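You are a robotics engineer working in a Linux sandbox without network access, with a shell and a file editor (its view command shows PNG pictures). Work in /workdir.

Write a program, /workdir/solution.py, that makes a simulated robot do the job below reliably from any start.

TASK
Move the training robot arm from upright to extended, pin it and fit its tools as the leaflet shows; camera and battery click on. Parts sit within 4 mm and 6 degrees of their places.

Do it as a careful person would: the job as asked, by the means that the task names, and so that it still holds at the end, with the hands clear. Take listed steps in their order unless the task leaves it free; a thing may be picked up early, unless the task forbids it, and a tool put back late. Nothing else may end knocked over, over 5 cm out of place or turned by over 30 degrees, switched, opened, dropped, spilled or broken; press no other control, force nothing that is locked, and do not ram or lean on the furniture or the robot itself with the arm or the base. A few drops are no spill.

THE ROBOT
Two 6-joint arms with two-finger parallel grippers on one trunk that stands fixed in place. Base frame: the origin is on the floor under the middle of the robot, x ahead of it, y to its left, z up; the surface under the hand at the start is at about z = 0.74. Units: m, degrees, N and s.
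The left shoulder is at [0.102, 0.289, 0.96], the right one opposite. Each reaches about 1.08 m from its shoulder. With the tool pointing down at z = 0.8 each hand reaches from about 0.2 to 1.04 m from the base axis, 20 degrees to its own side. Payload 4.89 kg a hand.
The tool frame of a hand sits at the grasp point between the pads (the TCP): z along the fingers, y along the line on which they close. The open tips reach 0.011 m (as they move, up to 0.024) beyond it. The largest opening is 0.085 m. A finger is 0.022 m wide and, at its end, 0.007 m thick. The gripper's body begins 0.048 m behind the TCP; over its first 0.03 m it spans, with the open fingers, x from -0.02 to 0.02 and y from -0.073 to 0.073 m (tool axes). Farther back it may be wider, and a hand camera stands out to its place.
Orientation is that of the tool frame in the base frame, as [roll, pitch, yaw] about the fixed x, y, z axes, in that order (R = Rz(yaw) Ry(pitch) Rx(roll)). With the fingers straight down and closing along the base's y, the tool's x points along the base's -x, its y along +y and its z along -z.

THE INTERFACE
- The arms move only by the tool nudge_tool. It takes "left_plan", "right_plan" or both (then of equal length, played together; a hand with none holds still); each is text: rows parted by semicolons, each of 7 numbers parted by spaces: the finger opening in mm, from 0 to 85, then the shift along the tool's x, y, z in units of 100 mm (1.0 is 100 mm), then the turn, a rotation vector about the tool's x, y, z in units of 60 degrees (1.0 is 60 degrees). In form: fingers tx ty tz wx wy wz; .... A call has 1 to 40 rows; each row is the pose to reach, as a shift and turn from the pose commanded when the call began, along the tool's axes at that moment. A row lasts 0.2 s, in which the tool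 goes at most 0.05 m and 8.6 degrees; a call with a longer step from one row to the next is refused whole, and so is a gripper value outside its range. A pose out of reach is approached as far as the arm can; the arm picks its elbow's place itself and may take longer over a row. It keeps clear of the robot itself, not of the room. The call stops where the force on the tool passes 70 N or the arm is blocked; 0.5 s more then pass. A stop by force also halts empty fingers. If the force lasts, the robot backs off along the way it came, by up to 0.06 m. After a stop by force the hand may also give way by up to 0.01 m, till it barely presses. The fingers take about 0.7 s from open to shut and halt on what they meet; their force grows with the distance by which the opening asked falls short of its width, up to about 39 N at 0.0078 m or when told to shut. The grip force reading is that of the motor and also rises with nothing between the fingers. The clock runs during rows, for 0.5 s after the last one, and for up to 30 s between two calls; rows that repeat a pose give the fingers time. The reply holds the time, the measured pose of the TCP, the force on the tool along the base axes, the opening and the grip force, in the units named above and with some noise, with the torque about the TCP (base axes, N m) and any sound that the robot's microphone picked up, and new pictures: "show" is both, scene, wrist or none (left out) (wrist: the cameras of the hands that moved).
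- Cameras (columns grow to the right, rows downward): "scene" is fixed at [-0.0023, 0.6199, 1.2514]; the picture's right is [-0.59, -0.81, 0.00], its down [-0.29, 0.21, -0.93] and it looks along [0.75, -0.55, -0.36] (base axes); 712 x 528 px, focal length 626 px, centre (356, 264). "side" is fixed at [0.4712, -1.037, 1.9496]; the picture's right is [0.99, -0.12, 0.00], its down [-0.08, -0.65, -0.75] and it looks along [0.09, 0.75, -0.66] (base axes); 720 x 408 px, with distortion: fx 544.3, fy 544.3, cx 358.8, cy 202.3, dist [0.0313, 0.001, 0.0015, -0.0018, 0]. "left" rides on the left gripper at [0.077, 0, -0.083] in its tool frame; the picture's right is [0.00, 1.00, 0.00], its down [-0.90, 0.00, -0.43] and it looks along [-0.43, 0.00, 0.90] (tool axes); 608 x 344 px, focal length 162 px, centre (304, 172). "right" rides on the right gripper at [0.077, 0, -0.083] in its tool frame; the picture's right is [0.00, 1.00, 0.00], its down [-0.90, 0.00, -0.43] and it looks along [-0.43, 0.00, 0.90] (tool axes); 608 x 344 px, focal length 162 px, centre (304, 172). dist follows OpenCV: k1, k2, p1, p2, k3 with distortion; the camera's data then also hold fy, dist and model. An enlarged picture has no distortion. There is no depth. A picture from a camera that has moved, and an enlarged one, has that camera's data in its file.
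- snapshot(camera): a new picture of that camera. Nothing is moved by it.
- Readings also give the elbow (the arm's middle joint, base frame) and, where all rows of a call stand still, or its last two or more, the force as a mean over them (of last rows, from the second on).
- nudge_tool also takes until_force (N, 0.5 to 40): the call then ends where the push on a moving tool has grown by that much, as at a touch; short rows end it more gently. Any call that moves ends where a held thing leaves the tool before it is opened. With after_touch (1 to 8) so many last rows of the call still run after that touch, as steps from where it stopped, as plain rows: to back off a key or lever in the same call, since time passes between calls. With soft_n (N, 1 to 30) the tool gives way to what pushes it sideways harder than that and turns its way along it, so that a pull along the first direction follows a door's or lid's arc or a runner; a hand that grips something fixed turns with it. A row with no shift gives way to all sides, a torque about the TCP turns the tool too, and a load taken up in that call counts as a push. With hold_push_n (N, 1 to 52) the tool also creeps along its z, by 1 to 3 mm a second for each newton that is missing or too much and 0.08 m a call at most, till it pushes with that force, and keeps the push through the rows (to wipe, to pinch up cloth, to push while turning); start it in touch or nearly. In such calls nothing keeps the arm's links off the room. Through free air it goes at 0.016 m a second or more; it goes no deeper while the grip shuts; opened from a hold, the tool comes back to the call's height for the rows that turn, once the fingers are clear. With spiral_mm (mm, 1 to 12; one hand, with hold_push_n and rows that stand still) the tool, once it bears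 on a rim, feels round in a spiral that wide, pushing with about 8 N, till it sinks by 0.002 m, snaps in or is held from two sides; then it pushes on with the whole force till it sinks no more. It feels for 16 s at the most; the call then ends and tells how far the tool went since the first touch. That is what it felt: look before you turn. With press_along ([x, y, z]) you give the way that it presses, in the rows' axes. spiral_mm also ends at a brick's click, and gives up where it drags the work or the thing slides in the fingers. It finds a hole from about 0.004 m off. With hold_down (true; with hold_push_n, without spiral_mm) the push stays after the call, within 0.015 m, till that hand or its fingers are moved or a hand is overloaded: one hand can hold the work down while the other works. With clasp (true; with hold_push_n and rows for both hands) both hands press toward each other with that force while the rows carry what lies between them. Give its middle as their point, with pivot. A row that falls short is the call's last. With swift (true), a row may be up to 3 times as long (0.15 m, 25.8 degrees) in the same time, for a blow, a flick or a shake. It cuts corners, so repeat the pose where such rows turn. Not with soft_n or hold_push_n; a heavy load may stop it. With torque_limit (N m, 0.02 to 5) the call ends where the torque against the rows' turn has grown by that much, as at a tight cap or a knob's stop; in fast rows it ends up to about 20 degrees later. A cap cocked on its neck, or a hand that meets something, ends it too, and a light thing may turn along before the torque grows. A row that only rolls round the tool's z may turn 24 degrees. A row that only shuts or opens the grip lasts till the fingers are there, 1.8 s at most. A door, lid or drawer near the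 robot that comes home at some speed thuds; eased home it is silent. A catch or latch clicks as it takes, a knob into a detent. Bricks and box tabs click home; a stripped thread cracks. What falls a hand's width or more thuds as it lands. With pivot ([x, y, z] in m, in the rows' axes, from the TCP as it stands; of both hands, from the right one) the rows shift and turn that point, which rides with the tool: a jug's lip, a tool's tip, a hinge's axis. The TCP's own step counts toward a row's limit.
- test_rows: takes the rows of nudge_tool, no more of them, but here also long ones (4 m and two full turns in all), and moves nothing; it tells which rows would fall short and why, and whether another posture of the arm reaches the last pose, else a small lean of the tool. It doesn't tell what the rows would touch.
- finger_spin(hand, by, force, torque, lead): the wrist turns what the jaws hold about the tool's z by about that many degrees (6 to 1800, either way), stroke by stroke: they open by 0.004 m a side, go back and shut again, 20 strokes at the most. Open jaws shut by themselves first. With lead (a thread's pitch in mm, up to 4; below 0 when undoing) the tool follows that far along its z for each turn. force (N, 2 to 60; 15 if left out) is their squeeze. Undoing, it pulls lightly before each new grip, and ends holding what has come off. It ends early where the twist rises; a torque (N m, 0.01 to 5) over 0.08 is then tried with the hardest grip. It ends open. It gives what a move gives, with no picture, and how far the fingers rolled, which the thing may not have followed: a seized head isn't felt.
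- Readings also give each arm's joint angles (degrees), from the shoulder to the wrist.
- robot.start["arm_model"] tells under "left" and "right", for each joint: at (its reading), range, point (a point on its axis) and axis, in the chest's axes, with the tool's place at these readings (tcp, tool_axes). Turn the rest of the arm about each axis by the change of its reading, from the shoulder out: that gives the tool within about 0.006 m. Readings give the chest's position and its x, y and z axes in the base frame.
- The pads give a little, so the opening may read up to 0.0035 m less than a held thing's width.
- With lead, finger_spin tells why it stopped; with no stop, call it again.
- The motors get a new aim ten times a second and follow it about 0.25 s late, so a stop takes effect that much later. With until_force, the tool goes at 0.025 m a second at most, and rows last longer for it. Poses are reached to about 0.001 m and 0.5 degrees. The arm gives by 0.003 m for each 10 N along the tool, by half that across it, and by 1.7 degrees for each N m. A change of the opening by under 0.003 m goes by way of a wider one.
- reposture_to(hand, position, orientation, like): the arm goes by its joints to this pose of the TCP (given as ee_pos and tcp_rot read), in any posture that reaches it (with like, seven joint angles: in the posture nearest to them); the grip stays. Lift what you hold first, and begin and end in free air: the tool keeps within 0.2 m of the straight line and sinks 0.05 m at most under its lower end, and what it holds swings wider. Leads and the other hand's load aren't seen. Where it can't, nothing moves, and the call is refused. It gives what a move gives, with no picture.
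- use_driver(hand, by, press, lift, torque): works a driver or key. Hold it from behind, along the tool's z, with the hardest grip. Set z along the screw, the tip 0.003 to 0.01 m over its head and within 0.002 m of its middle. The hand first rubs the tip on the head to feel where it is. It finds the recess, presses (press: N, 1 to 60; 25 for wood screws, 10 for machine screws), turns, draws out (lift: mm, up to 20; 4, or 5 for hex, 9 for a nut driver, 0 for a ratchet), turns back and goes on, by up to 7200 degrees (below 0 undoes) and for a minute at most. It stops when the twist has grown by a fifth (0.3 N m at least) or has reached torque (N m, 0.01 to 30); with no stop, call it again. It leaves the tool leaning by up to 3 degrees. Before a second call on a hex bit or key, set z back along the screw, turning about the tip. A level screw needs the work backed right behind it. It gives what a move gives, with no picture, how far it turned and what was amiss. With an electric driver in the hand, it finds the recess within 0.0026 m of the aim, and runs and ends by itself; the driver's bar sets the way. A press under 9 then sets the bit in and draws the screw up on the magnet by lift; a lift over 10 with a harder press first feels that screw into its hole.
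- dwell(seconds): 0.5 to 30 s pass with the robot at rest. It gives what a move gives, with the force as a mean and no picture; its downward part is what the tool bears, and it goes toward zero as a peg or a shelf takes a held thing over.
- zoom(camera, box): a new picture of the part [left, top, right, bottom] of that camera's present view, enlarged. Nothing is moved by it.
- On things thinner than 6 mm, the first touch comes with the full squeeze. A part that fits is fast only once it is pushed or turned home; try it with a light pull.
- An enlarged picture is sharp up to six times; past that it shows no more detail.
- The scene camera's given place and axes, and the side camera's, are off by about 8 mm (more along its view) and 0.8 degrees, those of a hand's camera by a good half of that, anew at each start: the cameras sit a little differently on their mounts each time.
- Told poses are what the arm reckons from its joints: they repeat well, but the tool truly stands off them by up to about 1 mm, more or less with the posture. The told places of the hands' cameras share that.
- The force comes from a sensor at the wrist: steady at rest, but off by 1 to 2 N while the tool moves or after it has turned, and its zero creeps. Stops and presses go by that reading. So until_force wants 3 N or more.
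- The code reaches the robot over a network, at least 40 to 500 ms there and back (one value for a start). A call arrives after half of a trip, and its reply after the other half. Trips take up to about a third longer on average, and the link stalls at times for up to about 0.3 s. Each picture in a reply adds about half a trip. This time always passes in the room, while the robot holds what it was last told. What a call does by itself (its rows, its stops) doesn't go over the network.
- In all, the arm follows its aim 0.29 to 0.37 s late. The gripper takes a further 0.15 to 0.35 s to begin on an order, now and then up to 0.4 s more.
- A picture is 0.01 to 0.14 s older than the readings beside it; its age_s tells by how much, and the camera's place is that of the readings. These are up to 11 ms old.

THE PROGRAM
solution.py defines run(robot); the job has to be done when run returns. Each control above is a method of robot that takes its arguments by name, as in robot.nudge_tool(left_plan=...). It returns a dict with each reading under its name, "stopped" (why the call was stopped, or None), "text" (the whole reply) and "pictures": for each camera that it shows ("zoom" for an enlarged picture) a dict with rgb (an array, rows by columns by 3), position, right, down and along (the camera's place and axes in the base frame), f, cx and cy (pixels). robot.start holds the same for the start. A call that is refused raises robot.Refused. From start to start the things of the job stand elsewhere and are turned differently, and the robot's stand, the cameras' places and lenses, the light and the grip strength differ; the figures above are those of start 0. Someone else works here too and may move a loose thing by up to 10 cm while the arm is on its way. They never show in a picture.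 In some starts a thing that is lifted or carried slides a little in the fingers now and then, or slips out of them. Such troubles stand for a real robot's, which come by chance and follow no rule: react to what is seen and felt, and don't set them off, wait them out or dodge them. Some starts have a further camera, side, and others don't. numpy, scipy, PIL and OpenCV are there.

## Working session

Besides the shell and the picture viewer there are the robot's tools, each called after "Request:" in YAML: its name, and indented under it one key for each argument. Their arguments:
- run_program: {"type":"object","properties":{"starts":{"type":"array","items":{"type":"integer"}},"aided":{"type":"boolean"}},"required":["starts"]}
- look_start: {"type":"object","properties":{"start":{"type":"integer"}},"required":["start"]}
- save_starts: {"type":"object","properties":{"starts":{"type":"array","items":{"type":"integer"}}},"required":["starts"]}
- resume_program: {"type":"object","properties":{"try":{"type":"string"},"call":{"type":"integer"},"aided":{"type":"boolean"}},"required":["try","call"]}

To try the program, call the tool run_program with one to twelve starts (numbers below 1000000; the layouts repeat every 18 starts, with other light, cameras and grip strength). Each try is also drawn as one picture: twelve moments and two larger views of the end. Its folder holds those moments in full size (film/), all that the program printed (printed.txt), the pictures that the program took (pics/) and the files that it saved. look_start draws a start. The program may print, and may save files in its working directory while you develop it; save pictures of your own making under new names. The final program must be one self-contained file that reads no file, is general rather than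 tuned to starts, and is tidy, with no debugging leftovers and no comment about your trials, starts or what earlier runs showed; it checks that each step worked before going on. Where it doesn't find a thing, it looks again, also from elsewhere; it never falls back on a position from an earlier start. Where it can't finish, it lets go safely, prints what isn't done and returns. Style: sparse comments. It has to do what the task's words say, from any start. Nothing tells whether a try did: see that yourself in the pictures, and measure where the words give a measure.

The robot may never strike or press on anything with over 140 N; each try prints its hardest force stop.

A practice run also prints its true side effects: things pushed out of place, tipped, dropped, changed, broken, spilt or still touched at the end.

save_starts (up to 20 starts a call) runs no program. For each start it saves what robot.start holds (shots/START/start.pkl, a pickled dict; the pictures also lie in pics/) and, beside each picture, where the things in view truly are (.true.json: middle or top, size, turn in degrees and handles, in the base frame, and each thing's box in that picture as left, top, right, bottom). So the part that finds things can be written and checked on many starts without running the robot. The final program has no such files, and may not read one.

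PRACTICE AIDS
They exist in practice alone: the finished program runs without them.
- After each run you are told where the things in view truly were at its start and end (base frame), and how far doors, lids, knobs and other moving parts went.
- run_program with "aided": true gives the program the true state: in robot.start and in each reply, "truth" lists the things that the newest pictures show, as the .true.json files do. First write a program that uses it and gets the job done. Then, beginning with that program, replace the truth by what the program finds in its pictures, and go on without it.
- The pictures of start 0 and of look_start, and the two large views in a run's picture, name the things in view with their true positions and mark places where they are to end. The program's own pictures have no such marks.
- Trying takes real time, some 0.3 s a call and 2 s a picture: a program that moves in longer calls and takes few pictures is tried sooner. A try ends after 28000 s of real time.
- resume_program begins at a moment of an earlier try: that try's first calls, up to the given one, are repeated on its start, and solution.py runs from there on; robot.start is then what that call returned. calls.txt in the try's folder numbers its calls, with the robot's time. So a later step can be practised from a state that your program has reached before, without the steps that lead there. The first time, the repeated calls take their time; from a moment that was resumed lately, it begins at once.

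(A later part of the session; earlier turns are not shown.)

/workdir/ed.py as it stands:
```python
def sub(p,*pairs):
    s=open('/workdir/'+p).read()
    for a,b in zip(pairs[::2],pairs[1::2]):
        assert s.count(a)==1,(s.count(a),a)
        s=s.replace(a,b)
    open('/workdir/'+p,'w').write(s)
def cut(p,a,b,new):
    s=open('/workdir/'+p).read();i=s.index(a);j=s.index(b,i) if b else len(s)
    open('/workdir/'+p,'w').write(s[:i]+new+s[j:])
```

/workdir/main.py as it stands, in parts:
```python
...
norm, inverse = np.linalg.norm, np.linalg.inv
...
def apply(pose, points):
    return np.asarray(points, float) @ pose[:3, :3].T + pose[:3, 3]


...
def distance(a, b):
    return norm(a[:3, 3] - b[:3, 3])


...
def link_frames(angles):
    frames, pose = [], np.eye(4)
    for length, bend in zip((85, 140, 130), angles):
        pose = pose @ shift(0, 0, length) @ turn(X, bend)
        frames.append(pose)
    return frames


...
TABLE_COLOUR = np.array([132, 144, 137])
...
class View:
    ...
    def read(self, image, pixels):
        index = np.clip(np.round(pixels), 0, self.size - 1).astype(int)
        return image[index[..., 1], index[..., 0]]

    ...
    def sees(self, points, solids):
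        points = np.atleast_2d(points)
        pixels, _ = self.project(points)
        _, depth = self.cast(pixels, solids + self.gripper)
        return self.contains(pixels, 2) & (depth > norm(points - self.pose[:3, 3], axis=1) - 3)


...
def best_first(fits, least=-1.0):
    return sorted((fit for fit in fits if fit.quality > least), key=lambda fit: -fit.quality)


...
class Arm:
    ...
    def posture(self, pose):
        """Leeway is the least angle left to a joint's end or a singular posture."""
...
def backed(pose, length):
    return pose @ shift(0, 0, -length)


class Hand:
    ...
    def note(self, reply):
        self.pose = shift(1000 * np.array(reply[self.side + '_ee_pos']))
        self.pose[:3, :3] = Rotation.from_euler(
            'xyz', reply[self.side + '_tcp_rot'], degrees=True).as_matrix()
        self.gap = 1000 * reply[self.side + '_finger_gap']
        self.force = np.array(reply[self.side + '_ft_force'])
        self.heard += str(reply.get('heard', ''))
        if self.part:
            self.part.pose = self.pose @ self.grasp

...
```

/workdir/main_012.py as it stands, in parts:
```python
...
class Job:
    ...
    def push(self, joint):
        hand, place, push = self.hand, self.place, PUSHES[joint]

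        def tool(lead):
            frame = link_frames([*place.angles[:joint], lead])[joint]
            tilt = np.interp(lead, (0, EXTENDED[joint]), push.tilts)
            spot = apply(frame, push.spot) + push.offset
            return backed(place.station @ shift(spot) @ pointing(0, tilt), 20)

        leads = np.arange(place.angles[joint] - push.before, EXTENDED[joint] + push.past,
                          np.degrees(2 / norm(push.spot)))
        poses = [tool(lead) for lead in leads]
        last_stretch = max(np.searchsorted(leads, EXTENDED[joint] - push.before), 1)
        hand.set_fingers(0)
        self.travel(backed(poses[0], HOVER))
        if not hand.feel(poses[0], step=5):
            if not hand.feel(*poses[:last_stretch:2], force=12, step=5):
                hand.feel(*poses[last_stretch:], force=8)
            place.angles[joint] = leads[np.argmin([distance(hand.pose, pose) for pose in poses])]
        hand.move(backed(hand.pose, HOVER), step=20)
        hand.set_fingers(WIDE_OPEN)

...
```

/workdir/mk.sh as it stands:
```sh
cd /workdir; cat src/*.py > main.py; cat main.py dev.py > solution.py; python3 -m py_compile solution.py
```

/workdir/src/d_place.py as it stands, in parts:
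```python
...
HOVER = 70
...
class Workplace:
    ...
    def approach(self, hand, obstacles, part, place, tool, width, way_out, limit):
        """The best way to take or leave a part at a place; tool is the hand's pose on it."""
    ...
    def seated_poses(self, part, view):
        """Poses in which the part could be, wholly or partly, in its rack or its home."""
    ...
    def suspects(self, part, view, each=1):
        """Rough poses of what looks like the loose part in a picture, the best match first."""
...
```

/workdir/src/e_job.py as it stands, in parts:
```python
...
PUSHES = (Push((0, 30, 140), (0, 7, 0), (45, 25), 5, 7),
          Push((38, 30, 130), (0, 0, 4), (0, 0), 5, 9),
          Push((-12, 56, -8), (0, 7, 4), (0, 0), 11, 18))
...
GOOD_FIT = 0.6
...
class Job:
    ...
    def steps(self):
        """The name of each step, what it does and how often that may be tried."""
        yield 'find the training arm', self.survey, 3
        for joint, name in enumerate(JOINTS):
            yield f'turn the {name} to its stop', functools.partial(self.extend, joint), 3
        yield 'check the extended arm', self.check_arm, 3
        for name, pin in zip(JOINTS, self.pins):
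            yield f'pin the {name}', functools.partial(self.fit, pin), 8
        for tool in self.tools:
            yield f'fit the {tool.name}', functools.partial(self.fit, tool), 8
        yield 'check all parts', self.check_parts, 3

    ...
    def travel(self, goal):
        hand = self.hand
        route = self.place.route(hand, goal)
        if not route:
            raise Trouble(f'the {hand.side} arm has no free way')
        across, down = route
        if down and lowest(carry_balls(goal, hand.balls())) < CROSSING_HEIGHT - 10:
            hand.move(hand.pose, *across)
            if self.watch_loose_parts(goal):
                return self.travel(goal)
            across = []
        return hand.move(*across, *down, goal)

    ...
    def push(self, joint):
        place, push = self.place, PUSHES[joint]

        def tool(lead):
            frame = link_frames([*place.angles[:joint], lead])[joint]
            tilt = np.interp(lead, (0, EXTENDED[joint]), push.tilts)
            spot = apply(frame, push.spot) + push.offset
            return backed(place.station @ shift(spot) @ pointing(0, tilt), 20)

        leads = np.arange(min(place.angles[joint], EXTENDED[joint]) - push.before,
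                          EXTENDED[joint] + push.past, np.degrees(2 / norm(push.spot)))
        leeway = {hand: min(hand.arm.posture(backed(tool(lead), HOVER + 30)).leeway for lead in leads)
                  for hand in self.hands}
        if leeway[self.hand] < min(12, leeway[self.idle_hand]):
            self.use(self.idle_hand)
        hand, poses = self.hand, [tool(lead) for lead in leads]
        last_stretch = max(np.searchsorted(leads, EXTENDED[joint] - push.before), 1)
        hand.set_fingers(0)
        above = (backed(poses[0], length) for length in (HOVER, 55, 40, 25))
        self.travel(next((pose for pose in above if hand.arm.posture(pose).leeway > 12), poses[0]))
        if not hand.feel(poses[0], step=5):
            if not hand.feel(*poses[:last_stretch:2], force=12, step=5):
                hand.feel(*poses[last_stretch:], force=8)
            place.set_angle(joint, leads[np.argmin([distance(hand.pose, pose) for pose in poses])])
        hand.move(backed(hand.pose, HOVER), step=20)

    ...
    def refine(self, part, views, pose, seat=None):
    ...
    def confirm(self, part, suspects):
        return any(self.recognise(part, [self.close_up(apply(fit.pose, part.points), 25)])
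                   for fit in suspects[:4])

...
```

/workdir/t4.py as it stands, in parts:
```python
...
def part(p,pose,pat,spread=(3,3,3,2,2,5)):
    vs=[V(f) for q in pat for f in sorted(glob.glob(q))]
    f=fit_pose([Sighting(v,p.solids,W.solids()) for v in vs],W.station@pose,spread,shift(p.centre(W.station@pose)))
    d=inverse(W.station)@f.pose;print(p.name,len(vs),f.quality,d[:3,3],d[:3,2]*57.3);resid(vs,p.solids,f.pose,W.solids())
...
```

```bash
cd /workdir; cat src/b_vision.py src/d_place.py
```

```text
# ---------------------------------------------------------------- seeing

TABLE_COLOUR = np.array([132, 144, 137])
HUES = {'orange': (17, 62), 'red': (-20, 14), 'blue': (203, 250), 'teal': (152, 195)}


def tint(rgb, colour):
    """The saturation of the pixels that have the colour's hue; less where they are very dark."""
    hue, saturation, value = cv2.split(cv2.cvtColor(np.maximum(rgb, 0), cv2.COLOR_RGB2HSV))
    low, high = HUES[colour]
    return saturation * np.minimum(value / 48, 1) * ((hue - low) % 360 < high - low)


class Eye:
    """What has been learnt about one camera: its colour cast and how it sits on its mount."""

    def __init__(self):
        self.gain = np.ones(3)
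        self.mount = np.zeros(6)


class View:
    def __init__(self, picture, eye, gripper=()):
        self.eye, self.gripper = eye, list(gripper)
        self.f = picture['f']
        self.middle = np.array([picture['cx'], picture['cy']]) - 0.5
        self.raw = np.asarray(picture['rgb'], np.float32)
        self.size = np.array(self.raw.shape[1::-1])
        u, _, vt = np.linalg.svd(np.c_[picture['right'], picture['down'], picture['along']])
        self.told = shift(1000 * np.array(picture['position']))
        self.told[:3, :3] = u @ vt
        self.develop()

    def develop(self):
        self.rgb = cv2.GaussianBlur(self.raw, (0, 0), 0.6) * self.eye.gain.astype(np.float32)
        value, least = self.rgb.max(2), self.rgb.min(2)
        self.masks = {colour: tint(self.rgb, colour) > 0.42 for colour in HUES}
        self.masks['dark'] = (value < 92) & (value - least < np.maximum(0.42 * value, 20))
        self.masks['white'] = (value > 165) & (least > 0.75 * value)

    def balanced(self, solids):
        """Sets the camera's gains so that the bare table has its usual colour."""
        pixels = np.array(list(itertools.product(*(range(4, n, 12) for n in self.size))))
        scene = solids + self.gripper
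        on_table = colours_of(scene)[self.cast(pixels, scene)[0]] == 'table'
        if on_table.sum() > 60:
            self.eye.gain = TABLE_COLOUR / np.percentile(self.read(self.raw, pixels[on_table]), 65, 0)
            self.develop()
        return self

    @property
    def pose(self):
        return self.told @ twist(self.eye.mount)

    def project(self, points, pose=None):
        local = apply(inverse(self.pose if pose is None else pose), points)
        depth = np.maximum(local[..., 2], 1e-3)
        return self.middle + self.f * local[..., :2] / depth[..., None], depth

    def rays(self, pixels):
        flat = (np.atleast_2d(pixels) - self.middle) / self.f
        return unit(np.c_[flat, np.ones(len(flat))]) @ self.pose[:3, :3].T

    def cast(self, pixels, solids):
        return cast(self.pose[:3, 3], self.rays(pixels), solids)

    def at_height(self, pixel, height):
        origin, ray = self.pose[:3, 3], self.rays(pixel)[0]
        return origin + ray * (height - origin[2]) / min(ray[2], -1e-3)

    def contains(self, pixels, margin=0):
        return np.all((pixels >= margin) & (pixels <= self.size - 1 - margin), axis=-1)

    def read(self, image, pixels):
        index = np.clip(np.round(pixels), 0, self.size - 1).astype(int)
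        return image[index[..., 1], index[..., 0]]

    def sample(self, pixels):
        return cv2.remap(self.rgb, pixels.astype(np.float32), None, cv2.INTER_CUBIC,
                         borderMode=cv2.BORDER_REPLICATE)

    def share(self, colour, points, blur):
        """How much of the colour lies around each point; 0 outside the picture."""
        pixels, _ = self.project(points)
        soft = cv2.GaussianBlur(self.masks[colour].astype(np.float32), (0, 0), blur)
        return self.read(soft, pixels) * self.contains(pixels)

    def sees(self, points, solids):
        points = np.atleast_2d(points)
        pixels, _ = self.project(points)
        _, depth = self.cast(pixels, solids + self.gripper)
        return self.contains(pixels, 2) & (depth > norm(points - self.pose[:3, 3], axis=1) - 3)


def outline(view, solids, others):
    """Yields for each solid its colour and the visible points of its outline, with normals."""
    scene = solids + others + view.gripper
    colours = colours_of(scene)
    for i, solid in enumerate(solids):
        corners = apply(solid.pose, solid.points)
        pixels, depth = view.project(corners)
        if depth.min() < 15 or not view.contains(pixels).any():
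            continue
        ring = ConvexHull(pixels).vertices
        ring = np.r_[ring, ring[0]]
        sides = np.diff(pixels[ring], axis=0)
        length = np.r_[0, np.cumsum(norm(sides, axis=1))]
        stops = np.arange(0.5, length[-1], max(2.0, length[-1] / 120))
        points = np.stack([np.interp(stops, length, c) for c in corners[ring].T], axis=1)
        normals = unit(sides[np.searchsorted(length, stops) - 1])[:, ::-1] * (1, -1)
        pixels, depth = view.project(points)
        inner, _ = view.cast(pixels - 1.2 * normals, scene)
        outer, beside = view.cast(pixels + 2.5 * normals, scene)
        away = norm(points - view.pose[:3, 3], axis=1)
        seen = ((inner == i) & ~np.isin(colours[outer], (solid.colour, 'gripper'))
                & (beside > away - 3 - 8 * depth / view.f) & view.contains(pixels, 4))
        if seen.any():
            yield solid.colour, points[seen], normals[seen]


def snap_to_edges(view, colour, points, normals, reach):
    """For each outline point, the pixel of the matching edge within reach, and if there is one."""
    pixels, depth = view.project(points)
    span = max(2.0, reach * view.f / depth.mean())
    steps = np.arange(-np.ceil(2 * span) - 5, np.ceil(2 * span) + 6) / 2
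    lines = pixels[:, None] + normals[:, None] * steps[:, None]
    rgb = view.sample(lines)
    strength = norm(rgb[:, 6:-4] - rgb[:, 4:-6], axis=2)
    fits = strength > 4
    if colour == 'dark':
        value = rgb.max(2)
        fits &= (value[:, :-10] < 112) & (value[:, 10:] > 1.2 * value[:, :-10] + 14)
    elif colour != 'steel':
        # A glossy rim mirrors its surroundings, so the colour is also read a bit farther in.
        deeper = view.sample(lines - normals[:, None] * 0.7 * view.f / depth.mean())
        inside = np.maximum(tint(rgb, colour), tint(deeper, colour))[:, :-10]
        fits &= (inside > 0.22) & (tint(rgb, colour)[:, 10:] < 0.6 * inside)
    fits &= strength >= ndimage.maximum_filter1d(strength, 3, axis=1)
    fits[:, [0, -1]] = False
    steps = steps[5:-5]
    best = (fits * np.sqrt(strength) * np.exp(-(steps / span) ** 2)).argmax(1).clip(1)
    before, peak, after = (strength[np.arange(len(best)), best + k] for k in (-1, 0, 1))
    fine = 0.25 * (after - before) / np.maximum(2 * peak - before - after, 1e-3)
    return pixels + normals * (steps[best] + fine.clip(-0.5, 0.5))[:, None], fits.any(1)


Sighting = namedtuple('Sighting', 'view solids others')
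Fit = namedtuple('Fit', 'pose quality seat', defaults=[None])
MOUNT_SPREAD = np.array([5, 5, 7, 0.5, 0.5, 0.5])


def fit_pose(sightings, pose, spread, frame, reaches=(6, 3, 1.5, 1), eye=None):
    """Moves solids till their outlines lie on the edges in the pictures.

    spread tells how far they may shift along and turn about the axes of frame. With eye, that
    camera's mount is fitted too. The quality is the share of the outline that found its edge.
    """
    rest = inverse(frame) @ pose
    spread = np.array(spread, float) if eye is None else np.r_[spread, MOUNT_SPREAD]
    guess = np.zeros(6) if eye is None else np.r_[np.zeros(6), eye.mount]

    def misses(guess, matches):
        moved, gaps = frame @ twist(guess[:6]) @ rest, []
        for view, points, normals, edges in matches:
            camera = view.pose if eye is None else view.told @ twist(guess[6:])
            pixels, depth = view.project(apply(moved, points), camera)
            gaps.append(np.sum((pixels - edges) * normals, axis=1) / (0.3 + 0.1 * view.f / depth))
        return np.concatenate(gaps)

    for reach in reaches:
        matches, expected = [], 0
        for view, solids, others in sightings:
            rows = []
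            for colour, points, normals in outline(view, placed(solids, pose), others):
                edges, found = snap_to_edges(view, colour, points, normals, reach)
                expected += len(points)
                rows.append(np.c_[apply(inverse(pose), points), normals, edges][found])
            if rows:
                matches.append((view, *np.split(np.vstack(rows), (3, 5), axis=1)))
        if sum(len(match[1]) for match in matches) < 12:
            return Fit(pose, 0.0)
        for _ in range(4):
            miss = misses(guess, matches)
            slope = np.stack([(misses(guess + step, matches) - miss) / 0.01
                              for step in 0.01 * np.eye(len(guess))], axis=1)
            weight = min(1, 15 * len(matches) / len(miss)) / (1 + (miss / (1.5 * reach)) ** 2)
            guess = guess - np.linalg.solve(slope.T * weight @ slope + np.diag(spread ** -2),
                                            slope.T * weight @ miss + guess / spread ** 2)
        pose = frame @ twist(guess[:6]) @ rest
        if eye is not None:
            eye.mount = guess[6:]
    return Fit(pose, np.sum(np.abs(misses(guess, matches)) < 2) / expected)


class Patch:
    """The piece of a picture around a point, to hold poses of a part against."""

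    def __init__(self, view, part, point, others):
        self.view, self.part = view, part
        pixel, depth = view.project(point)
        scale = view.f * norm(point - view.pose[:3, 3]) / depth ** 2
        steps = np.arange(-1.7 * part.radius, 1.7 * part.radius, 1.2 + part.radius / 60) * scale
        grid = pixel + np.stack(np.meshgrid(steps, steps), axis=-1).reshape(-1, 2)
        self.pixels = grid[view.contains(grid)]
        self.origin, self.rays = view.pose[:3, 3], view.rays(self.pixels)
        scene = others + view.gripper
        first, self.depth = cast(self.origin, self.rays, scene)
        behind = colours_of(scene)[first]
        self.seen = {c: view.read(view.masks[c], self.pixels) for c in part.colours}
        self.unexplained = {c: seen & ~np.isin(behind, (c, 'mixed', 'gripper', 'none'))
                            for c, seen in self.seen.items()}

    def compare(self, pose):
        """Overlap of drawn and seen colours, and for each the pixel offset between the two."""
        first, depth = cast(self.origin, self.rays, placed(self.part.solids, pose))
        colours = colours_of(self.part.solids)[np.where(depth < self.depth + 1, first, -1)]
        overlap, total, offsets = 0.0, 1e-6, []
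        for colour, news in self.unexplained.items():
            drawn = colours == colour
            weight = np.sqrt(drawn.sum())
            wrong = (drawn & ~self.seen[colour]).sum()
            overlap += weight * (drawn & news).sum() / max(news.sum() + wrong, 25)
            total += weight
            if drawn.any() and news.any():
                seen = news | drawn & self.seen[colour]
                offsets.append(np.median(self.pixels[seen], 0) - np.median(self.pixels[drawn], 0))
        return overlap / total, offsets

    def slide(self, pose):
        """The pose slid level onto what is seen, with the overlap as its quality."""
        overlap, offsets = self.compare(pose)
        fits, point = [Fit(pose, overlap)], apply(pose, self.part.mark)
        for offset in offsets:
            moved = self.view.at_height(self.view.project(point)[0] + offset, point[2])
            slid = shift(moved - point) @ pose
            fits.append(Fit(slid, self.compare(slid)[0]))
        return best_first(fits)[0]


def best_first(fits, least=-1.0):
    return sorted((fit for fit in fits if fit.quality > least), key=lambda fit: -fit.quality)


def blobs(view, colours, others):
    """Middle and area of the patches of these colours that the known things don't account for."""
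    news = np.zeros(view.size[::-1], bool)
    for colour in colours:
        pixels = np.argwhere(view.masks[colour])
        alike = [solid for solid in others if solid.colour in (colour, 'mixed')] + view.gripper
        known = np.zeros_like(news)
        known[tuple(pixels[view.cast(pixels[:, ::-1], alike)[0] >= 0].T)] = True
        news |= view.masks[colour] & ~ndimage.binary_dilation(known, iterations=2)
    _, _, stats, middles = cv2.connectedComponentsWithStats(
        ndimage.binary_closing(news, iterations=2).astype(np.uint8))
    return sorted(zip(middles[1:], stats[1:, cv2.CC_STAT_AREA]), key=lambda blob: -blob[1])


def find_station(views):
    """A rough pose of the upright model, from its three orange hubs, the label and the pins."""
    grid = np.stack(np.meshgrid(np.arange(250, 1100, 6), np.arange(-900, 900, 6), [TABLE_HEIGHT]),
                    axis=-1).reshape(-1, 3).astype(float)
    score = np.zeros(len(grid))
    for view in views:
        blur = 10 * view.f / norm(view.pose[:3, 3] - (600, 0, 900))
        hubs, links = (np.sqrt([view.share('orange', grid + h * Z, blur) for h in heights])
                       for heights in ((85, 225, 355), (155, 290)))
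        score += np.maximum(hubs.sum(0) - links.sum(0), 0)
    marks = [(-25, y, 10) for y in (-90, -140, -190)], [(-32, y, 33) for y in (115, 165, 215)]
    poses = [shift(spot) @ turn(Z, yaw) for spot in grid[np.argsort(-score)[:12]]
             for yaw in range(-100, 101, 2)]
    total = np.repeat(-np.sort(-score)[:12], 101)
    for view, (colour, points) in itertools.product(views, zip(('orange', 'red'), marks)):
        blur = 10 * view.f / distance(view.pose, poses[0])
        total += view.share(colour, np.array([apply(p, points) for p in poses]), blur).sum(1)
    return poses[total.argmax()] if total.max() > 4 else None


def find_leaflet(views, station):
    """The pose of the leaflet in the station frame, from its white sheet."""
    across, up = np.linspace(-195, 195, 9), np.linspace(15, 288, 6)
    inside = apply(SHEET, [(0, y, z) for y in across for z in up])
    outside = np.vstack([[(-15, y, 0) for y in across],
                         apply(SHEET, [(0, y, 322) for y in across]),
                         apply(SHEET, [(0, y, z) for y in (-228, 228) for z in up])])
    best = np.array([200, 0, 0])
    for span, step in (((180, 520, 50), (20, 20, 10)), ((20, 20, 10), (5, 5, 2))):
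        tries = best + np.array(list(itertools.product(
            *(np.arange(-s, s + 1, d) for s, d in zip(span, step)))))
        poses = np.array([station @ shift(x, y, 0) @ turn(Z, yaw) for x, y, yaw in tries])
        score = 0
        for points, sign in ((inside, 1), (outside, -0.8)):
            world = np.einsum('nij,pj->npi', poses[:, :3, :3], points) + poses[:, None, :3, 3]
            score += sign * sum(view.share('white', world, 1.5).mean(1) for view in views)
        best = tries[score.argmax()]
    return shift(*best[:2], 0) @ turn(Z, best[2])


# ---------------------------------------------------------------- the workplace

CROSSING_HEIGHT = TABLE_HEIGHT + 170
RISES = (0, 40, 90, 150, 230, -80, -160, -260)
HOVER = 70
MAX_TILT = 63
GRIP_ANGLES = (0, -15, 15, -30, 30, -45, 45, -60, 60, -70, 70, -90, 90, -135, 135)
Approach = namedtuple('Approach', 'cost pose width opening', defaults=(np.inf, None, 0, 0))


class Workplace:
    """What is known of the things on the table, and the free ways between them."""

    def __init__(self, hands, station, parts):
        self.hands, self.station, self.parts = hands, station, parts
        self.leaflet = []
        self.angles = (0, 0, 0)

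    def carrier(self, seat):
        """The station frame, moved along with the link that bears the seat."""
        if seat.link is None:
            return self.station
        now, extended = (link_frames(angles)[seat.link] for angles in (self.angles, EXTENDED))
        return self.station @ now @ inverse(extended)

    def pose_in(self, seat):
        return self.carrier(seat) @ seat.pose

    def correct(self, station, angles):
        """Sets the station's pose and the joints' angles; the seated parts go along."""
        seated = {part: inverse(self.pose_in(part.seat)) @ part.pose
                  for part in self.parts if part.seat}
        self.station, self.angles = station, angles
        for part, pose in seated.items():
            part.pose = self.pose_in(part.seat) @ pose

    def set_angle(self, joint, degrees):
        self.correct(self.station, (*self.angles[:joint], degrees, *self.angles[joint + 1:]))

    def links(self, groups):
        frames = link_frames(self.angles)
        return [solid for solids, frame in zip(groups, frames) for solid in placed(solids, frame)]

    def marks(self):
        return self.links(LINK_MARKS) + [LABEL]

    def solids(self, *without, marks=True):
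        fixed = FIXTURES + self.leaflet + self.links(LINK_BODIES)
        solids = placed(fixed + (self.marks() if marks else []), self.station) + ROBOT_STAND
        for part in self.parts:
            if part.pose is not None and part not in without:
                solids += placed(part.solids, part.pose, 0 if part.seat else part.padding)
        return solids

    def loose_parts(self):
        return [part for part in self.parts if not part.seat
                and not any(hand.part is part for hand in self.hands)]

    def floor(self, point):
        """The height of the table or the base plate under a point; None off the table."""
        x, y, _ = apply(inverse(self.station), point)
        for (x0, x1), (y0, y1), top in ((PLATE_X, PLATE_Y, PLATE_TOP), (TABLE_X, TABLE_Y, 0)):
            if x0 < x < x1 and y0 < y < y1:
                return self.station[2, 3] + top
        return None

    def way_out(self, seat, extra):
        return self.carrier(seat)[:3, :3] @ seat.out * (seat.entry + extra) if seat else extra * Z

    def obstacles(self, hand, *without):
        """What a hand has to keep clear of. The idle hand starts once the busy one is parked."""
        busy, idle = self.hands
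        other, pose = (idle, idle.pose) if hand.side == busy.side else (busy, busy.parked)
        gripper = np.array([(0, 0, -40, 80), (30, 0, -110, 85), (0, 0, -180, 50)])
        balls = np.vstack([other.arm.posture(pose).balls, carry_balls(pose, gripper)])
        arm = [SPECK.at(shift(ball[:3]), ball[3] + 72) for ball in balls]
        return Obstacles(self.solids(hand.part, *without) + arm)

    @staticmethod
    def room(hand, obstacles, poses, balls):
        """How far each obstacle stays from hand and arm in these poses, and the arm's leeway."""
        postures = [hand.arm.posture(pose) for pose in poses]
        swept = [carry_balls(pose, balls) for pose in poses] + [p.balls for p in postures]
        return obstacles.gaps(np.vstack(swept)), min(p.leeway for p in postures)

    def route(self, hand, goal, margins=(20, 10, 4)):
        """The poses up and across to a place over the goal, and those down to it."""
        obstacles, balls, arm = self.obstacles(hand), hand.balls(), hand.arm
        at_ends, _ = self.room(hand, obstacles, [hand.pose, goal], balls)
        wanted_leeway = min(arm.posture(hand.pose).leeway - 1, 6)
        hanging = max(pose[2, 3] - lowest(carry_balls(pose, balls)) for pose in (hand.pose, goal))
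        bottom = CROSSING_HEIGHT + hanging if norm((goal - hand.pose)[:2, 3]) > 60 else 0

        def is_free(poses, margin, least_leeway):
            gaps, leeway = self.room(hand, obstacles, subdivided(poses, margin + 5), balls)
            needed = np.minimum(np.minimum(at_ends - 1, 0.75 * at_ends), margin)
            return np.all(gaps > needed) and leeway > least_leeway

        def in_the_open(pose, margin):
            for corner in (backed(pose, length) for length in (0, 40, 80, 130)):
                if is_free([pose, corner, shift(150 * Z) @ corner], margin, -np.inf):
                    return arm.coordinates(corner)
            return arm.coordinates(pose)

        def over(corner, level):
            raised = (np.r_[corner[:2], z, corner[3:]] for z in np.linspace(level, corner[2], 8))
            return next((c for c in raised if arm.posture(arm.pose_at(c)).leeway > 8), corner)

        for margin in margins:
            start, end = in_the_open(hand.pose, margin), in_the_open(goal, margin)
            usual = max(start[2], end[2], bottom)
            levels = dict.fromkeys(max(usual + rise, bottom) for rise in RISES)
            for level, reach in itertools.product(levels, (np.inf, 600, 450, 330)):
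                high = over(start, level), over(end, level)
                drawn_in = [np.r_[c[0], min(c[1], reach), level, c[3:]] for c in high]
                across = arm.sweep([arm.coordinates(hand.pose), start, high[0], *drawn_in, high[1]])
                down = arm.sweep([high[1], end, arm.coordinates(goal)])
                if is_free([hand.pose, *across, *down, goal], margin, wanted_leeway):
                    return across, down
        return None

    def approach(self, hand, obstacles, part, place, tool, width, way_out, limit):
        """The best way to take or leave a part at a place; tool is the hand's pose on it."""
        def awkwardness(pose):
            tilt = angle(pose[:3, 2], -Z)
            turned = angle(pose[:3, 1], self.station[:3, 1])
            return tilt / 20 + turned / 70 + 8 * abs(pose[2, 1]) if tilt < MAX_TILT else np.inf

        best = Approach()
        lifted = shift(max(CROSSING_HEIGHT - apply(place, part.points)[:, 2].min(), 0) * Z)
        for pose in sorted((place @ spin @ tool for spin in part.spins()), key=awkwardness):
            if awkwardness(pose) >= min(best.cost, limit):
                break
            carrying = [shift(share * way_out) @ pose for share in (0, 0.33, 0.67, 1)]
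            shut, leeway = self.room(hand, obstacles, carrying, gripper_balls(width))
            if shut.min() < 0.8 or min(leeway, hand.arm.posture(lifted @ pose).leeway) < 10:
                continue
            coming = [backed(pose, length) for length in (0, 12, 25, 45, HOVER)]
            for slack, tightness in ((22, 0), (12, 1), (7, 2.5)):
                gaps, free = self.room(hand, obstacles, coming, gripper_balls(width + slack))
                crowding = np.sort(np.maximum(12 - np.minimum(gaps, shut), 0))[-2:].sum() / 4
                cost = awkwardness(pose) + tightness + crowding + max(30 - leeway, 0) / 8
                if gaps.min() > 0.8 and free > 10 and cost < best.cost:
                    best = Approach(cost, pose, width, width + slack)
        return best

    def leave(self, hand, obstacles, part, seat, tool, width, limit=np.inf):
        return self.approach(hand, obstacles, part, self.pose_in(seat), tool, width,
                             self.way_out(seat, 20), limit)

    def take(self, hand, part, seat, pose=None, without=None):
        """The best way to take a part such that it can be put in the seat."""
        obstacles = self.obstacles(hand, part, without)
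        itself = Obstacles(part.solids)
        pose = part.pose if pose is None else pose
        best = Approach()
        for grip, slant in itertools.product(part.grips, GRIP_ANGLES):
            tool = (shift(grip.point) @ pointing(grip.across, slant)
                    @ shift(0, 0, grip.depth - tip_reach(grip.width)))
            if itself.gaps(carry_balls(tool, gripper_balls(grip.width + 7))).min() < 0:
                continue
            start = self.approach(hand, obstacles, part, pose, tool, grip.width,
                                  self.way_out(part.seat, 10), best.cost - grip.cost)
            cost = grip.cost + start.cost
            if cost < best.cost:
                cost += 3 * sum(distance(start.pose, old) + swing(start.pose, old) < 12
                                for old in part.tried)
                cost += self.leave(hand, obstacles, part, seat, tool, grip.width,
                                   best.cost - cost).cost
            if cost < best.cost:
                best = start._replace(cost=cost)
        return best

    def transfer(self, hand, part, seat):
        """The way to take a part, if the hand can get to it and on with it to the seat."""
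        approach = self.take(hand, part, seat)
        if not approach.width or not self.route(hand, backed(approach.pose, HOVER)):
            return None
        laden = copy.copy(hand)
        laden.part, laden.grasp, laden.gap = part, inverse(approach.pose) @ part.pose, approach.width
        laden.pose = shift(self.way_out(part.seat, 10)) @ approach.pose
        leave = self.leave(laden, self.obstacles(laden), part, seat, inverse(laden.grasp), laden.gap)
        if leave.width and self.route(laden, shift(self.way_out(seat, 20)) @ leave.pose, (20, 6)):
            return approach
        return None

    def free_places(self, part, rests):
        """Seats on the open table, for these ways of resting."""
        obstacles = Obstacles([s for s in self.solids(part) if s.colour != 'table'])

        def space(spot):
            return obstacles.gaps(np.array([(*apply(self.station, (*spot, 15)), 0)])).min()

        here = apply(inverse(self.station), part.centre())[:2]
        spots = sorted(itertools.product((-135, 155), range(-340, 90, 60)),
                       key=lambda spot: norm(spot - here) / 10 - min(space(spot), 84))[:4]
        for spot, rest, yaw in itertools.product(spots, rests, (0, 180, 90, -90)):
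            attitude = turn(Z, yaw) @ rest
            if space(spot) > norm(apply(attitude, part.points - part.middle)[:, :2], axis=1).max():
                yield Seat(shift(*spot - part.centre(attitude)[:2], 0) @ attitude)

    def moves(self, part):
        """Things and seats that get a part nearer to its home, the most direct first."""
        def can_fit(**changes):
            return any(self.take(hand, part, part.home, **changes).width for hand in self.hands)

        yield part, part.home
        for other in [] if can_fit() else self.loose_parts():
            if other is not part and other.pose is not None and can_fit(without=other):
                for seat in self.free_places(other, other.rests[:2]):
                    if distance(self.pose_in(seat), other.pose) > 90:
                        yield other, seat
        for seat in self.free_places(part, part.rests):
            if (any(self.take(hand, part, seat).width for hand in self.hands)
                    and can_fit(pose=self.pose_in(seat))):
                yield part, seat

    def is_home(self, part):
        return part.seat is part.home and (inverse(self.pose_in(part.home)) @ part.pose)[2, 3] < 2.6

    def seated_poses(self, part, view):
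        """Poses in which the part could be, wholly or partly, in its rack or its home."""
        found = []
        for seat in filter(None, (part.rack, part.home)):
            poses = [shift(self.way_out(seat, -depth)) @ self.pose_in(seat)
                     for depth in range(seat.entry, -1, -4)]
            middle = part.centre(poses[len(poses) // 2])
            if view.contains(view.project(middle)[0]):
                patch = Patch(view, part, middle, self.solids(part))
                found += [Fit(pose, patch.compare(pose)[0], seat) for pose in poses]
        return best_first(found, 0.35)[:1]

    def resting_poses(self, part, view, pixel):
        """For each way of resting, the poses that best match what is seen at that pixel."""
        table = self.station[2, 3]
        highest = table + apply(part.rests[0], part.mark)[2]
        patch = Patch(view, part, view.at_height(pixel, highest), self.solids(part))
        found = []
        for rest in part.rests if part.fallen else part.rests[:1]:
            fits = []
            yaws = [0] if part.is_round and abs(rest[2, 2]) > 0.9 else range(0, 360, 15)
            for yaw, top in itertools.product(yaws, (table, table + PLATE_TOP)):
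                attitude = turn(Z, yaw) @ rest
                offset = apply(attitude, part.mark)
                spot = view.at_height(pixel, top + offset[2])
                if self.floor(spot) == top:
                    fits.append(patch.slide(shift(spot - offset) @ attitude))
            fits = best_first(fits, 0.25)
            found += fits[:1] + [fit for fit in fits if swing(fit.pose, fits[0].pose) > 120][:1]
        return best_first(found)

    def suspects(self, part, view, each=1):
        """Rough poses of what looks like the loose part in a picture, the best match first."""
        found = []
        for pixel, area in blobs(view, part.colours, self.solids(part))[:25]:
            point = view.at_height(pixel, self.station[2, 3] + 30)
            expected = (part.solids[0].radius * view.f / view.project(point)[1]) ** 2
            if max(0.1 * expected, 5) < area < 20 * expected:
                found += self.resting_poses(part, view, pixel)[:each]
        return best_first(found)

    def guesses(self, part, views):
        """Batches of rough poses, the likeliest first. Glare and shadows can put them well off."""
        yield self.seated_poses(part, views[0])
        suspects = []
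        for fit in best_first(fit for view in views for fit in self.suspects(part, view, 12)[:10]):
            if all(np.any(part.offset(fit.pose, old.pose) > np.array([3, 20])) for old in suspects):
                suspects.append(fit)
        yield suspects + ([] if part.seat or part.pose is None else [Fit(part.pose, 0)])
        yield [Fit(shift(apply(turn(Z, 36 * i), (7, 14)[i % 2] * X)) @ fit.pose, 0)
               for fit in suspects[:2] for i in range(10)]
```

```bash
cd /workdir; awk 'length>100{print FILENAME":"FNR": "$0}' src/*.py; python3 - <<'E'
import re,ast,collections
s=open('main.py').read()
t=ast.parse(s)
names=collections.Counter(re.findall(r'[A-Za-z_]\w*',s))
defs=set()
for n in ast.walk(t):
    if isinstance(n,(ast.FunctionDef,ast.ClassDef)): defs.add(n.name)
    if isinstance(n,ast.Name) and isinstance(n.ctx,ast.Store): defs.add(n.id)
    if isinstance(n,ast.arg): defs.add(n.arg)
print([d for d in defs if names[d]<2])
st=set(n.attr for n in ast.walk(t) if isinstance(n,ast.Attribute) and isinstance(n.ctx,ast.Store))
ld=set(n.attr for n in ast.walk(t) if isinstance(n,ast.Attribute) and isinstance(n.ctx,ast.Load))
print(st-ld)
E
python3 -m pyflakes main.py 2>&1 | head; OMP_NUM_THREADS=1 python3 sm.py 022 | head -80; cat ed.py
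```

```text
src/b_vision.py:47:             self.eye.gain = TABLE_COLOUR / np.percentile(self.read(self.raw, pixels[on_table]), 65, 0)
src/d_place.py:180:         laden.part, laden.grasp, laden.gap = part, inverse(approach.pose) @ part.pose, approach.width
src/d_place.py:182:         leave = self.leave(laden, self.obstacles(laden), part, seat, inverse(laden.grasp), laden.gap)
src/e_job.py:179:         ends = apply(station @ link_frames(self.place.angles)[joint], [(0, 0, 0), PUSHES[joint].spot])
src/e_job.py:211:         leeway = {hand: min(hand.arm.posture(backed(tool(lead), HOVER + 30)).leeway for lead in leads)
src/e_job.py:288:             fits = best_first([self.refine(part, views, rough.pose, rough.seat) for rough in guesses],
src/e_job.py:315:             for suspect in self.place.seated_poses(part, view) + self.place.suspects(part, view)[:2]:
src/e_job.py:335:             if self.confirm(part, suspects) and (before is None or distance(before, part.pose) > 15):
['run', 'sees']
{'force'}
python3.13: No module named pyflakes
## 022_start46 calls 233 clock 511.4 cpu 28 home 0.4 1. 0.5 0.3 0.4 0.5
   [193] TRUTH battery moved by [ 58. -51. 0.] to [0.716, -0.102, 0.755] yaw tilt 0 tcp
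   [194] fit aim q=0.00 d=[0. 0. 0.][ 0. -0. -0.] battery at [ -1.6 -500.7 15. ]
   >> Trying again: the battery isn't where it was.
## 022_start47 calls 255 clock 607.2 cpu 31 home 0.4 1.2 0.6 0.4 0.5 0.8
   [61] recognise battery False views 1 seat False (0.3s)
   [62] recognise battery False views 1 seat False (0.3s)
## 022_start48 calls 269 clock 625.5 cpu 32 home 0.3 0.9 0.5 0.5 0.8 0.6
   [50] recognise battery False views 1 seat False (0.4s)
   [51] recognise battery False views 1 seat False (0.1s)
   [54] recognise battery False views 1 seat False (0.0s)
   [55] recognise battery False views 1 seat False (0.6s)
## 022_start49 calls 381 clock 982.7 cpu 81 home 0.2 1. 0.5 0.1 0.4 0.7
   [161] recognise camera True views 3 seat False err [ 0.3 -0.2 -0.2] yaw 7.7/8.0 tilt 0.0/0 from home [304.9 97.8] (1.
   [172] INHAND off [290.5 58.8 212.5] tilt 179.7 gap 0.0 28.7 tcp [ 638.6 -260.8 988.4]
   [172] NOTE ['heard: thud', 'stopped in row 37 (right hand): the held thing left the tool; the commanded pose is now the 
   >> Trying again: the camera slipped out of the fingers.
   [187] recognise camera True views 3 seat False err [ 0.3 0.1 -0.5] yaw -163.2/-163.0 tilt 178.8/180 from home [324.4 
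   [193] fit aim q=0.30 d=[-9.9 -3.4 -0. ][ 0. -0. -0.2] camera at [-72.9 71.1 
   >> Trying again: the camera isn't where it was.
   [207] recognise camera True views 3 seat False err [ 0.1 -0. -0.1] yaw -163.1/-163.0 tilt 180.0/180 from home [324.2 
   [228] recognise camera True views 3 seat False err [ 0.1 1.7 -0.2] yaw -163.1/-163.0 tilt 179.9/180 from home [324.5 
   [232] recognise battery False views 1 seat False (0.6s)
   [233] recognise battery False views 1 seat False (0.3s)
   [236] fit aim q=0.64 d=[-0.1 -2. -0. ][ 0. -0. 0.] camera at [-63.5 72.5 13.
   [238] fit aim q=0.60 d=[-0.2 -0. -0. ][ 0. -0. -0.1] camera at [-63.7 72.5 
   [249] press_in camera True left [-0.1 0. -0.1] (0.0s)
## 022_start50 calls 390 clock 936.0 cpu 81 home 0.3 1.1 0.7 0.2 0.9 0.3
   [67] INHAND off [-2.3 1.5 1.1] tilt 0.0 gap 0.0179 29.4 tcp [637.5 416.8 848.2]
   [138] recognise camera True views 3 seat False err [-1.3 -1.3 0.1] yaw -133.9/-134.0 tilt 0.0/0 from home [308. 43.
   [150] measure_grasp camera True err [-0.4 -0.6 -2.6] yaw -90.2/-90.0 tilt 5.3/1 (0.3s)
   [151] INHAND off [ 0.3 -0.8 -1.9] tilt 4.8 gap 0.0258 30.0 tcp [737.2 233. 990.8]
   [152] measure_grasp camera True err [-0.8 -1.7 0.5] yaw -89.9/-90.0 tilt 4.3/5 (0.2s)
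   [154] measure_grasp camera False err [-0.7 -1.7 0.6] yaw -89.9/-90.0 tilt 0.3/0 (0.2s)
   [176] INHAND off [ 30.3 -13.4 173.2] tilt -0.3 gap 0.0 24.7 tcp [ 588.9 33.7 1053.1]
   [176] NOTE ['heard: thud', 'stopped in row 12 (left hand): the held thing left the tool; the commanded pose is now the m
   >> Trying again: the nutrunner slipped out of the fingers.
   [191] recognise nutrunner True views 3 seat False err [-1.1 -1.4 -0.1] yaw 6.3/18.0 tilt 0.0/0 from home [188.2 0.2]
   [200] INHAND off [-27.4 -6. 172. ] tilt -0.3 gap 0.0 24.2 tcp [ 583.5 27.2 1052.9]
   [200] NOTE ['heard: thud', 'stopped in row 11 (left hand): the held thing left the tool; the commanded pose is now the m
   >> Trying again: the nutrunner slipped out of the fingers.
   [215] recognise nutrunner True views 3 seat False err [-1.4 -1.5 -0. ] yaw 1.3/19.0 tilt 0.0/0 from home [187.4 0.3]
## 022_start51 calls 275 clock 641.4 cpu 43 home 0.5 1.1 0.7 0.6 0.7 0.6
   [172] TRUTH camera moved by [-65. 30. 0.] to [0.237, -0.199, 0.754] yaw tilt 0 tcp
   [173] fit aim q=0.00 d=[-0. -0. 0.][0. 0. 0.] camera at [-158.2 -279.5 13.3] 
   >> Trying again: the camera isn't where it was.
   [191] NOTE ["right hand out of reach, approached as far as the arm can: row 16 (row 16: the arm would meet the robot's b
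## 022_start52 calls 271 clock 601.4 cpu 32 home 0.6 0.9 0.6 0.8 0.9 0.9
   [163] TRUTH camera moved by [-36. 91. 0.] to [0.489, -0.029, 0.754] yaw tilt 0 tcp
   [164] fit aim q=0.00 d=[ 0. -0. 0.][-0. -0. 0.] camera at [-134.7 -170. 13.
   >> Trying again: the camera isn't where it was.
## 022_start53 calls 220 clock 510.9 cpu 24 home 0.3 1. 0.6 0.2 0.5 0.2
## 022_start54 calls 232 clock 549.3 cpu 28 home 0.8 1.6 0.4 0.4 0.4 0.4
## 022_start55 calls 231 clock 588.7 cpu 30 home 0.6 1.3 0.8 0.2 0.7 0.5
## 022_start56 calls 242 clock 577.4 cpu 30 home 0.3 0.7 0.4 0.5 0.7 0.7
## 022_start57 calls 218 clock 450.1 cpu 26 home 0.3 1. 0.4 0.5 1.4 1.
def sub(p,*pairs):
    s=open('/workdir/'+p).read()
    for a,b in zip(pairs[::2],pairs[1::2]):
        assert s.count(a)==1,(s.count(a),a)
        s=s.replace(a,b)
    open('/workdir/'+p,'w').write(s)
def cut(p,a,b,new):
    s=open('/workdir/'+p).read();i=s.index(a);j=s.index(b,i) if b else len(s)
    open('/workdir/'+p,'w').write(s[:i]+new+s[j:])
```

```bash
cd /workdir; python3 - <<'E'
from ed import *
sub('src/b_vision.py',
"""            self.eye.gain = TABLE_COLOUR / np.percentile(self.read(self.raw, pixels[on_table]), 65, 0)
""","""            seen = np.percentile(self.read(self.raw, pixels[on_table]), 65, axis=0)
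            self.eye.gain = TABLE_COLOUR / seen
""")
cut('src/b_vision.py',"\n    def sees(self","\n\ndef outline","")
sub('src/c_motion.py',"        self.force = np.array(reply[self.side + '_ft_force'])\n","")
sub('src/d_place.py',
"""        laden.part, laden.grasp, laden.gap = part, inverse(approach.pose) @ part.pose, approach.width
""","""        tool = inverse(part.pose) @ approach.pose
        laden.part, laden.grasp, laden.gap = part, inverse(tool), approach.width
""",
"""seat, inverse(laden.grasp), laden.gap)""","""seat, tool, approach.width)""")
sub('src/e_job.py',
"""        ends = apply(station @ link_frames(self.place.angles)[joint], [(0, 0, 0), PUSHES[joint].spot])
""","""        frame = station @ link_frames(self.place.angles)[joint]
        ends = apply(frame, [(0, 0, 0), PUSHES[joint].spot])
""",
"""        leeway = {hand: min(hand.arm.posture(backed(tool(lead), HOVER + 30)).leeway for lead in leads)
                  for hand in self.hands}
""","""        poses = [tool(lead) for lead in leads]
        leeway = {hand: min(hand.arm.posture(backed(pose, HOVER + 30)).leeway for pose in poses)
                  for hand in self.hands}
""",
"""        hand, poses = self.hand, [tool(lead) for lead in leads]
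""","""        hand = self.hand
""",
"""            fits = best_first([self.refine(part, views, rough.pose, rough.seat) for rough in guesses],
                              GOOD_FIT)
""","""            refined = [self.refine(part, views, rough.pose, rough.seat) for rough in guesses]
            fits = best_first(refined, GOOD_FIT)
""",
"""            for suspect in self.place.seated_poses(part, view) + self.place.suspects(part, view)[:2]:
""","""            seated = self.place.seated_poses(part, view)
            for suspect in seated + self.place.suspects(part, view)[:2]:
""",
"""            if self.confirm(part, suspects) and (before is None or distance(before, part.pose) > 15):
""","""            is_found = self.confirm(part, suspects)
            if is_found and (before is None or distance(before, part.pose) > 15):
""",
"functools.partial(self.fit, pin), 8","functools.partial(self.fit, pin), 14",
"functools.partial(self.fit, tool), 8","functools.partial(self.fit, tool), 14")
E
sh mk.sh; awk 'length>100' main.py; diff main.py main_022.py | grep -c '^[<>]'; ls runs | tail -3; ls runs/022_start50; sed -n '165,260p' runs/022_start50/calls.txt | cut -c1-160 | head -40
```

```text
37
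022_start55
022_start56
022_start57
calls.txt
film
film.png
log.pkl
log.txt
pics
printed.txt
solution.py
165 371.6 s zoom
166 376.1 s nudge_tool
167 376.2 s zoom
168 378.8 s nudge_tool
169 380.8 s nudge_tool
170 383.4 s nudge_tool
171 383.5 s zoom
172 386.6 s nudge_tool
173 386.7 s zoom
174 388.9 s nudge_tool
175 390.5 s nudge_tool
176 393.4 s nudge_tool
177 394.7 s dwell
178 399.2 s nudge_tool
179 401.6 s nudge_tool
180 401.8 s zoom
181 406.3 s nudge_tool
182 406.4 s snapshot
183 406.8 s zoom
184 407.1 s snapshot
185 407.4 s snapshot
186 412.0 s nudge_tool
187 412.2 s zoom
188 416.8 s nudge_tool
189 417.0 s zoom
190 424.0 s nudge_tool
191 424.2 s zoom
192 432.5 s nudge_tool
193 437.3 s nudge_tool
194 439.8 s nudge_tool
195 439.9 s zoom
196 443.0 s nudge_tool
197 443.2 s zoom
198 445.5 s nudge_tool
199 447.1 s nudge_tool
200 450.0 s nudge_tool
201 451.2 s dwell
202 455.9 s nudge_tool
203 458.2 s nudge_tool
204 458.3 s zoom
```

```bash
cd /workdir; python3 - <<'E'
from ed import *
sub('src/e_job.py',"self.check_parts, 3","self.check_parts, 6")
E
sh mk.sh; cp main.py solution.py; cp main.py main_023.py; OMP_NUM_THREADS=1 timeout 400 python3 plan.py same 0 3 | tail -5
```

```text
(no output)
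```

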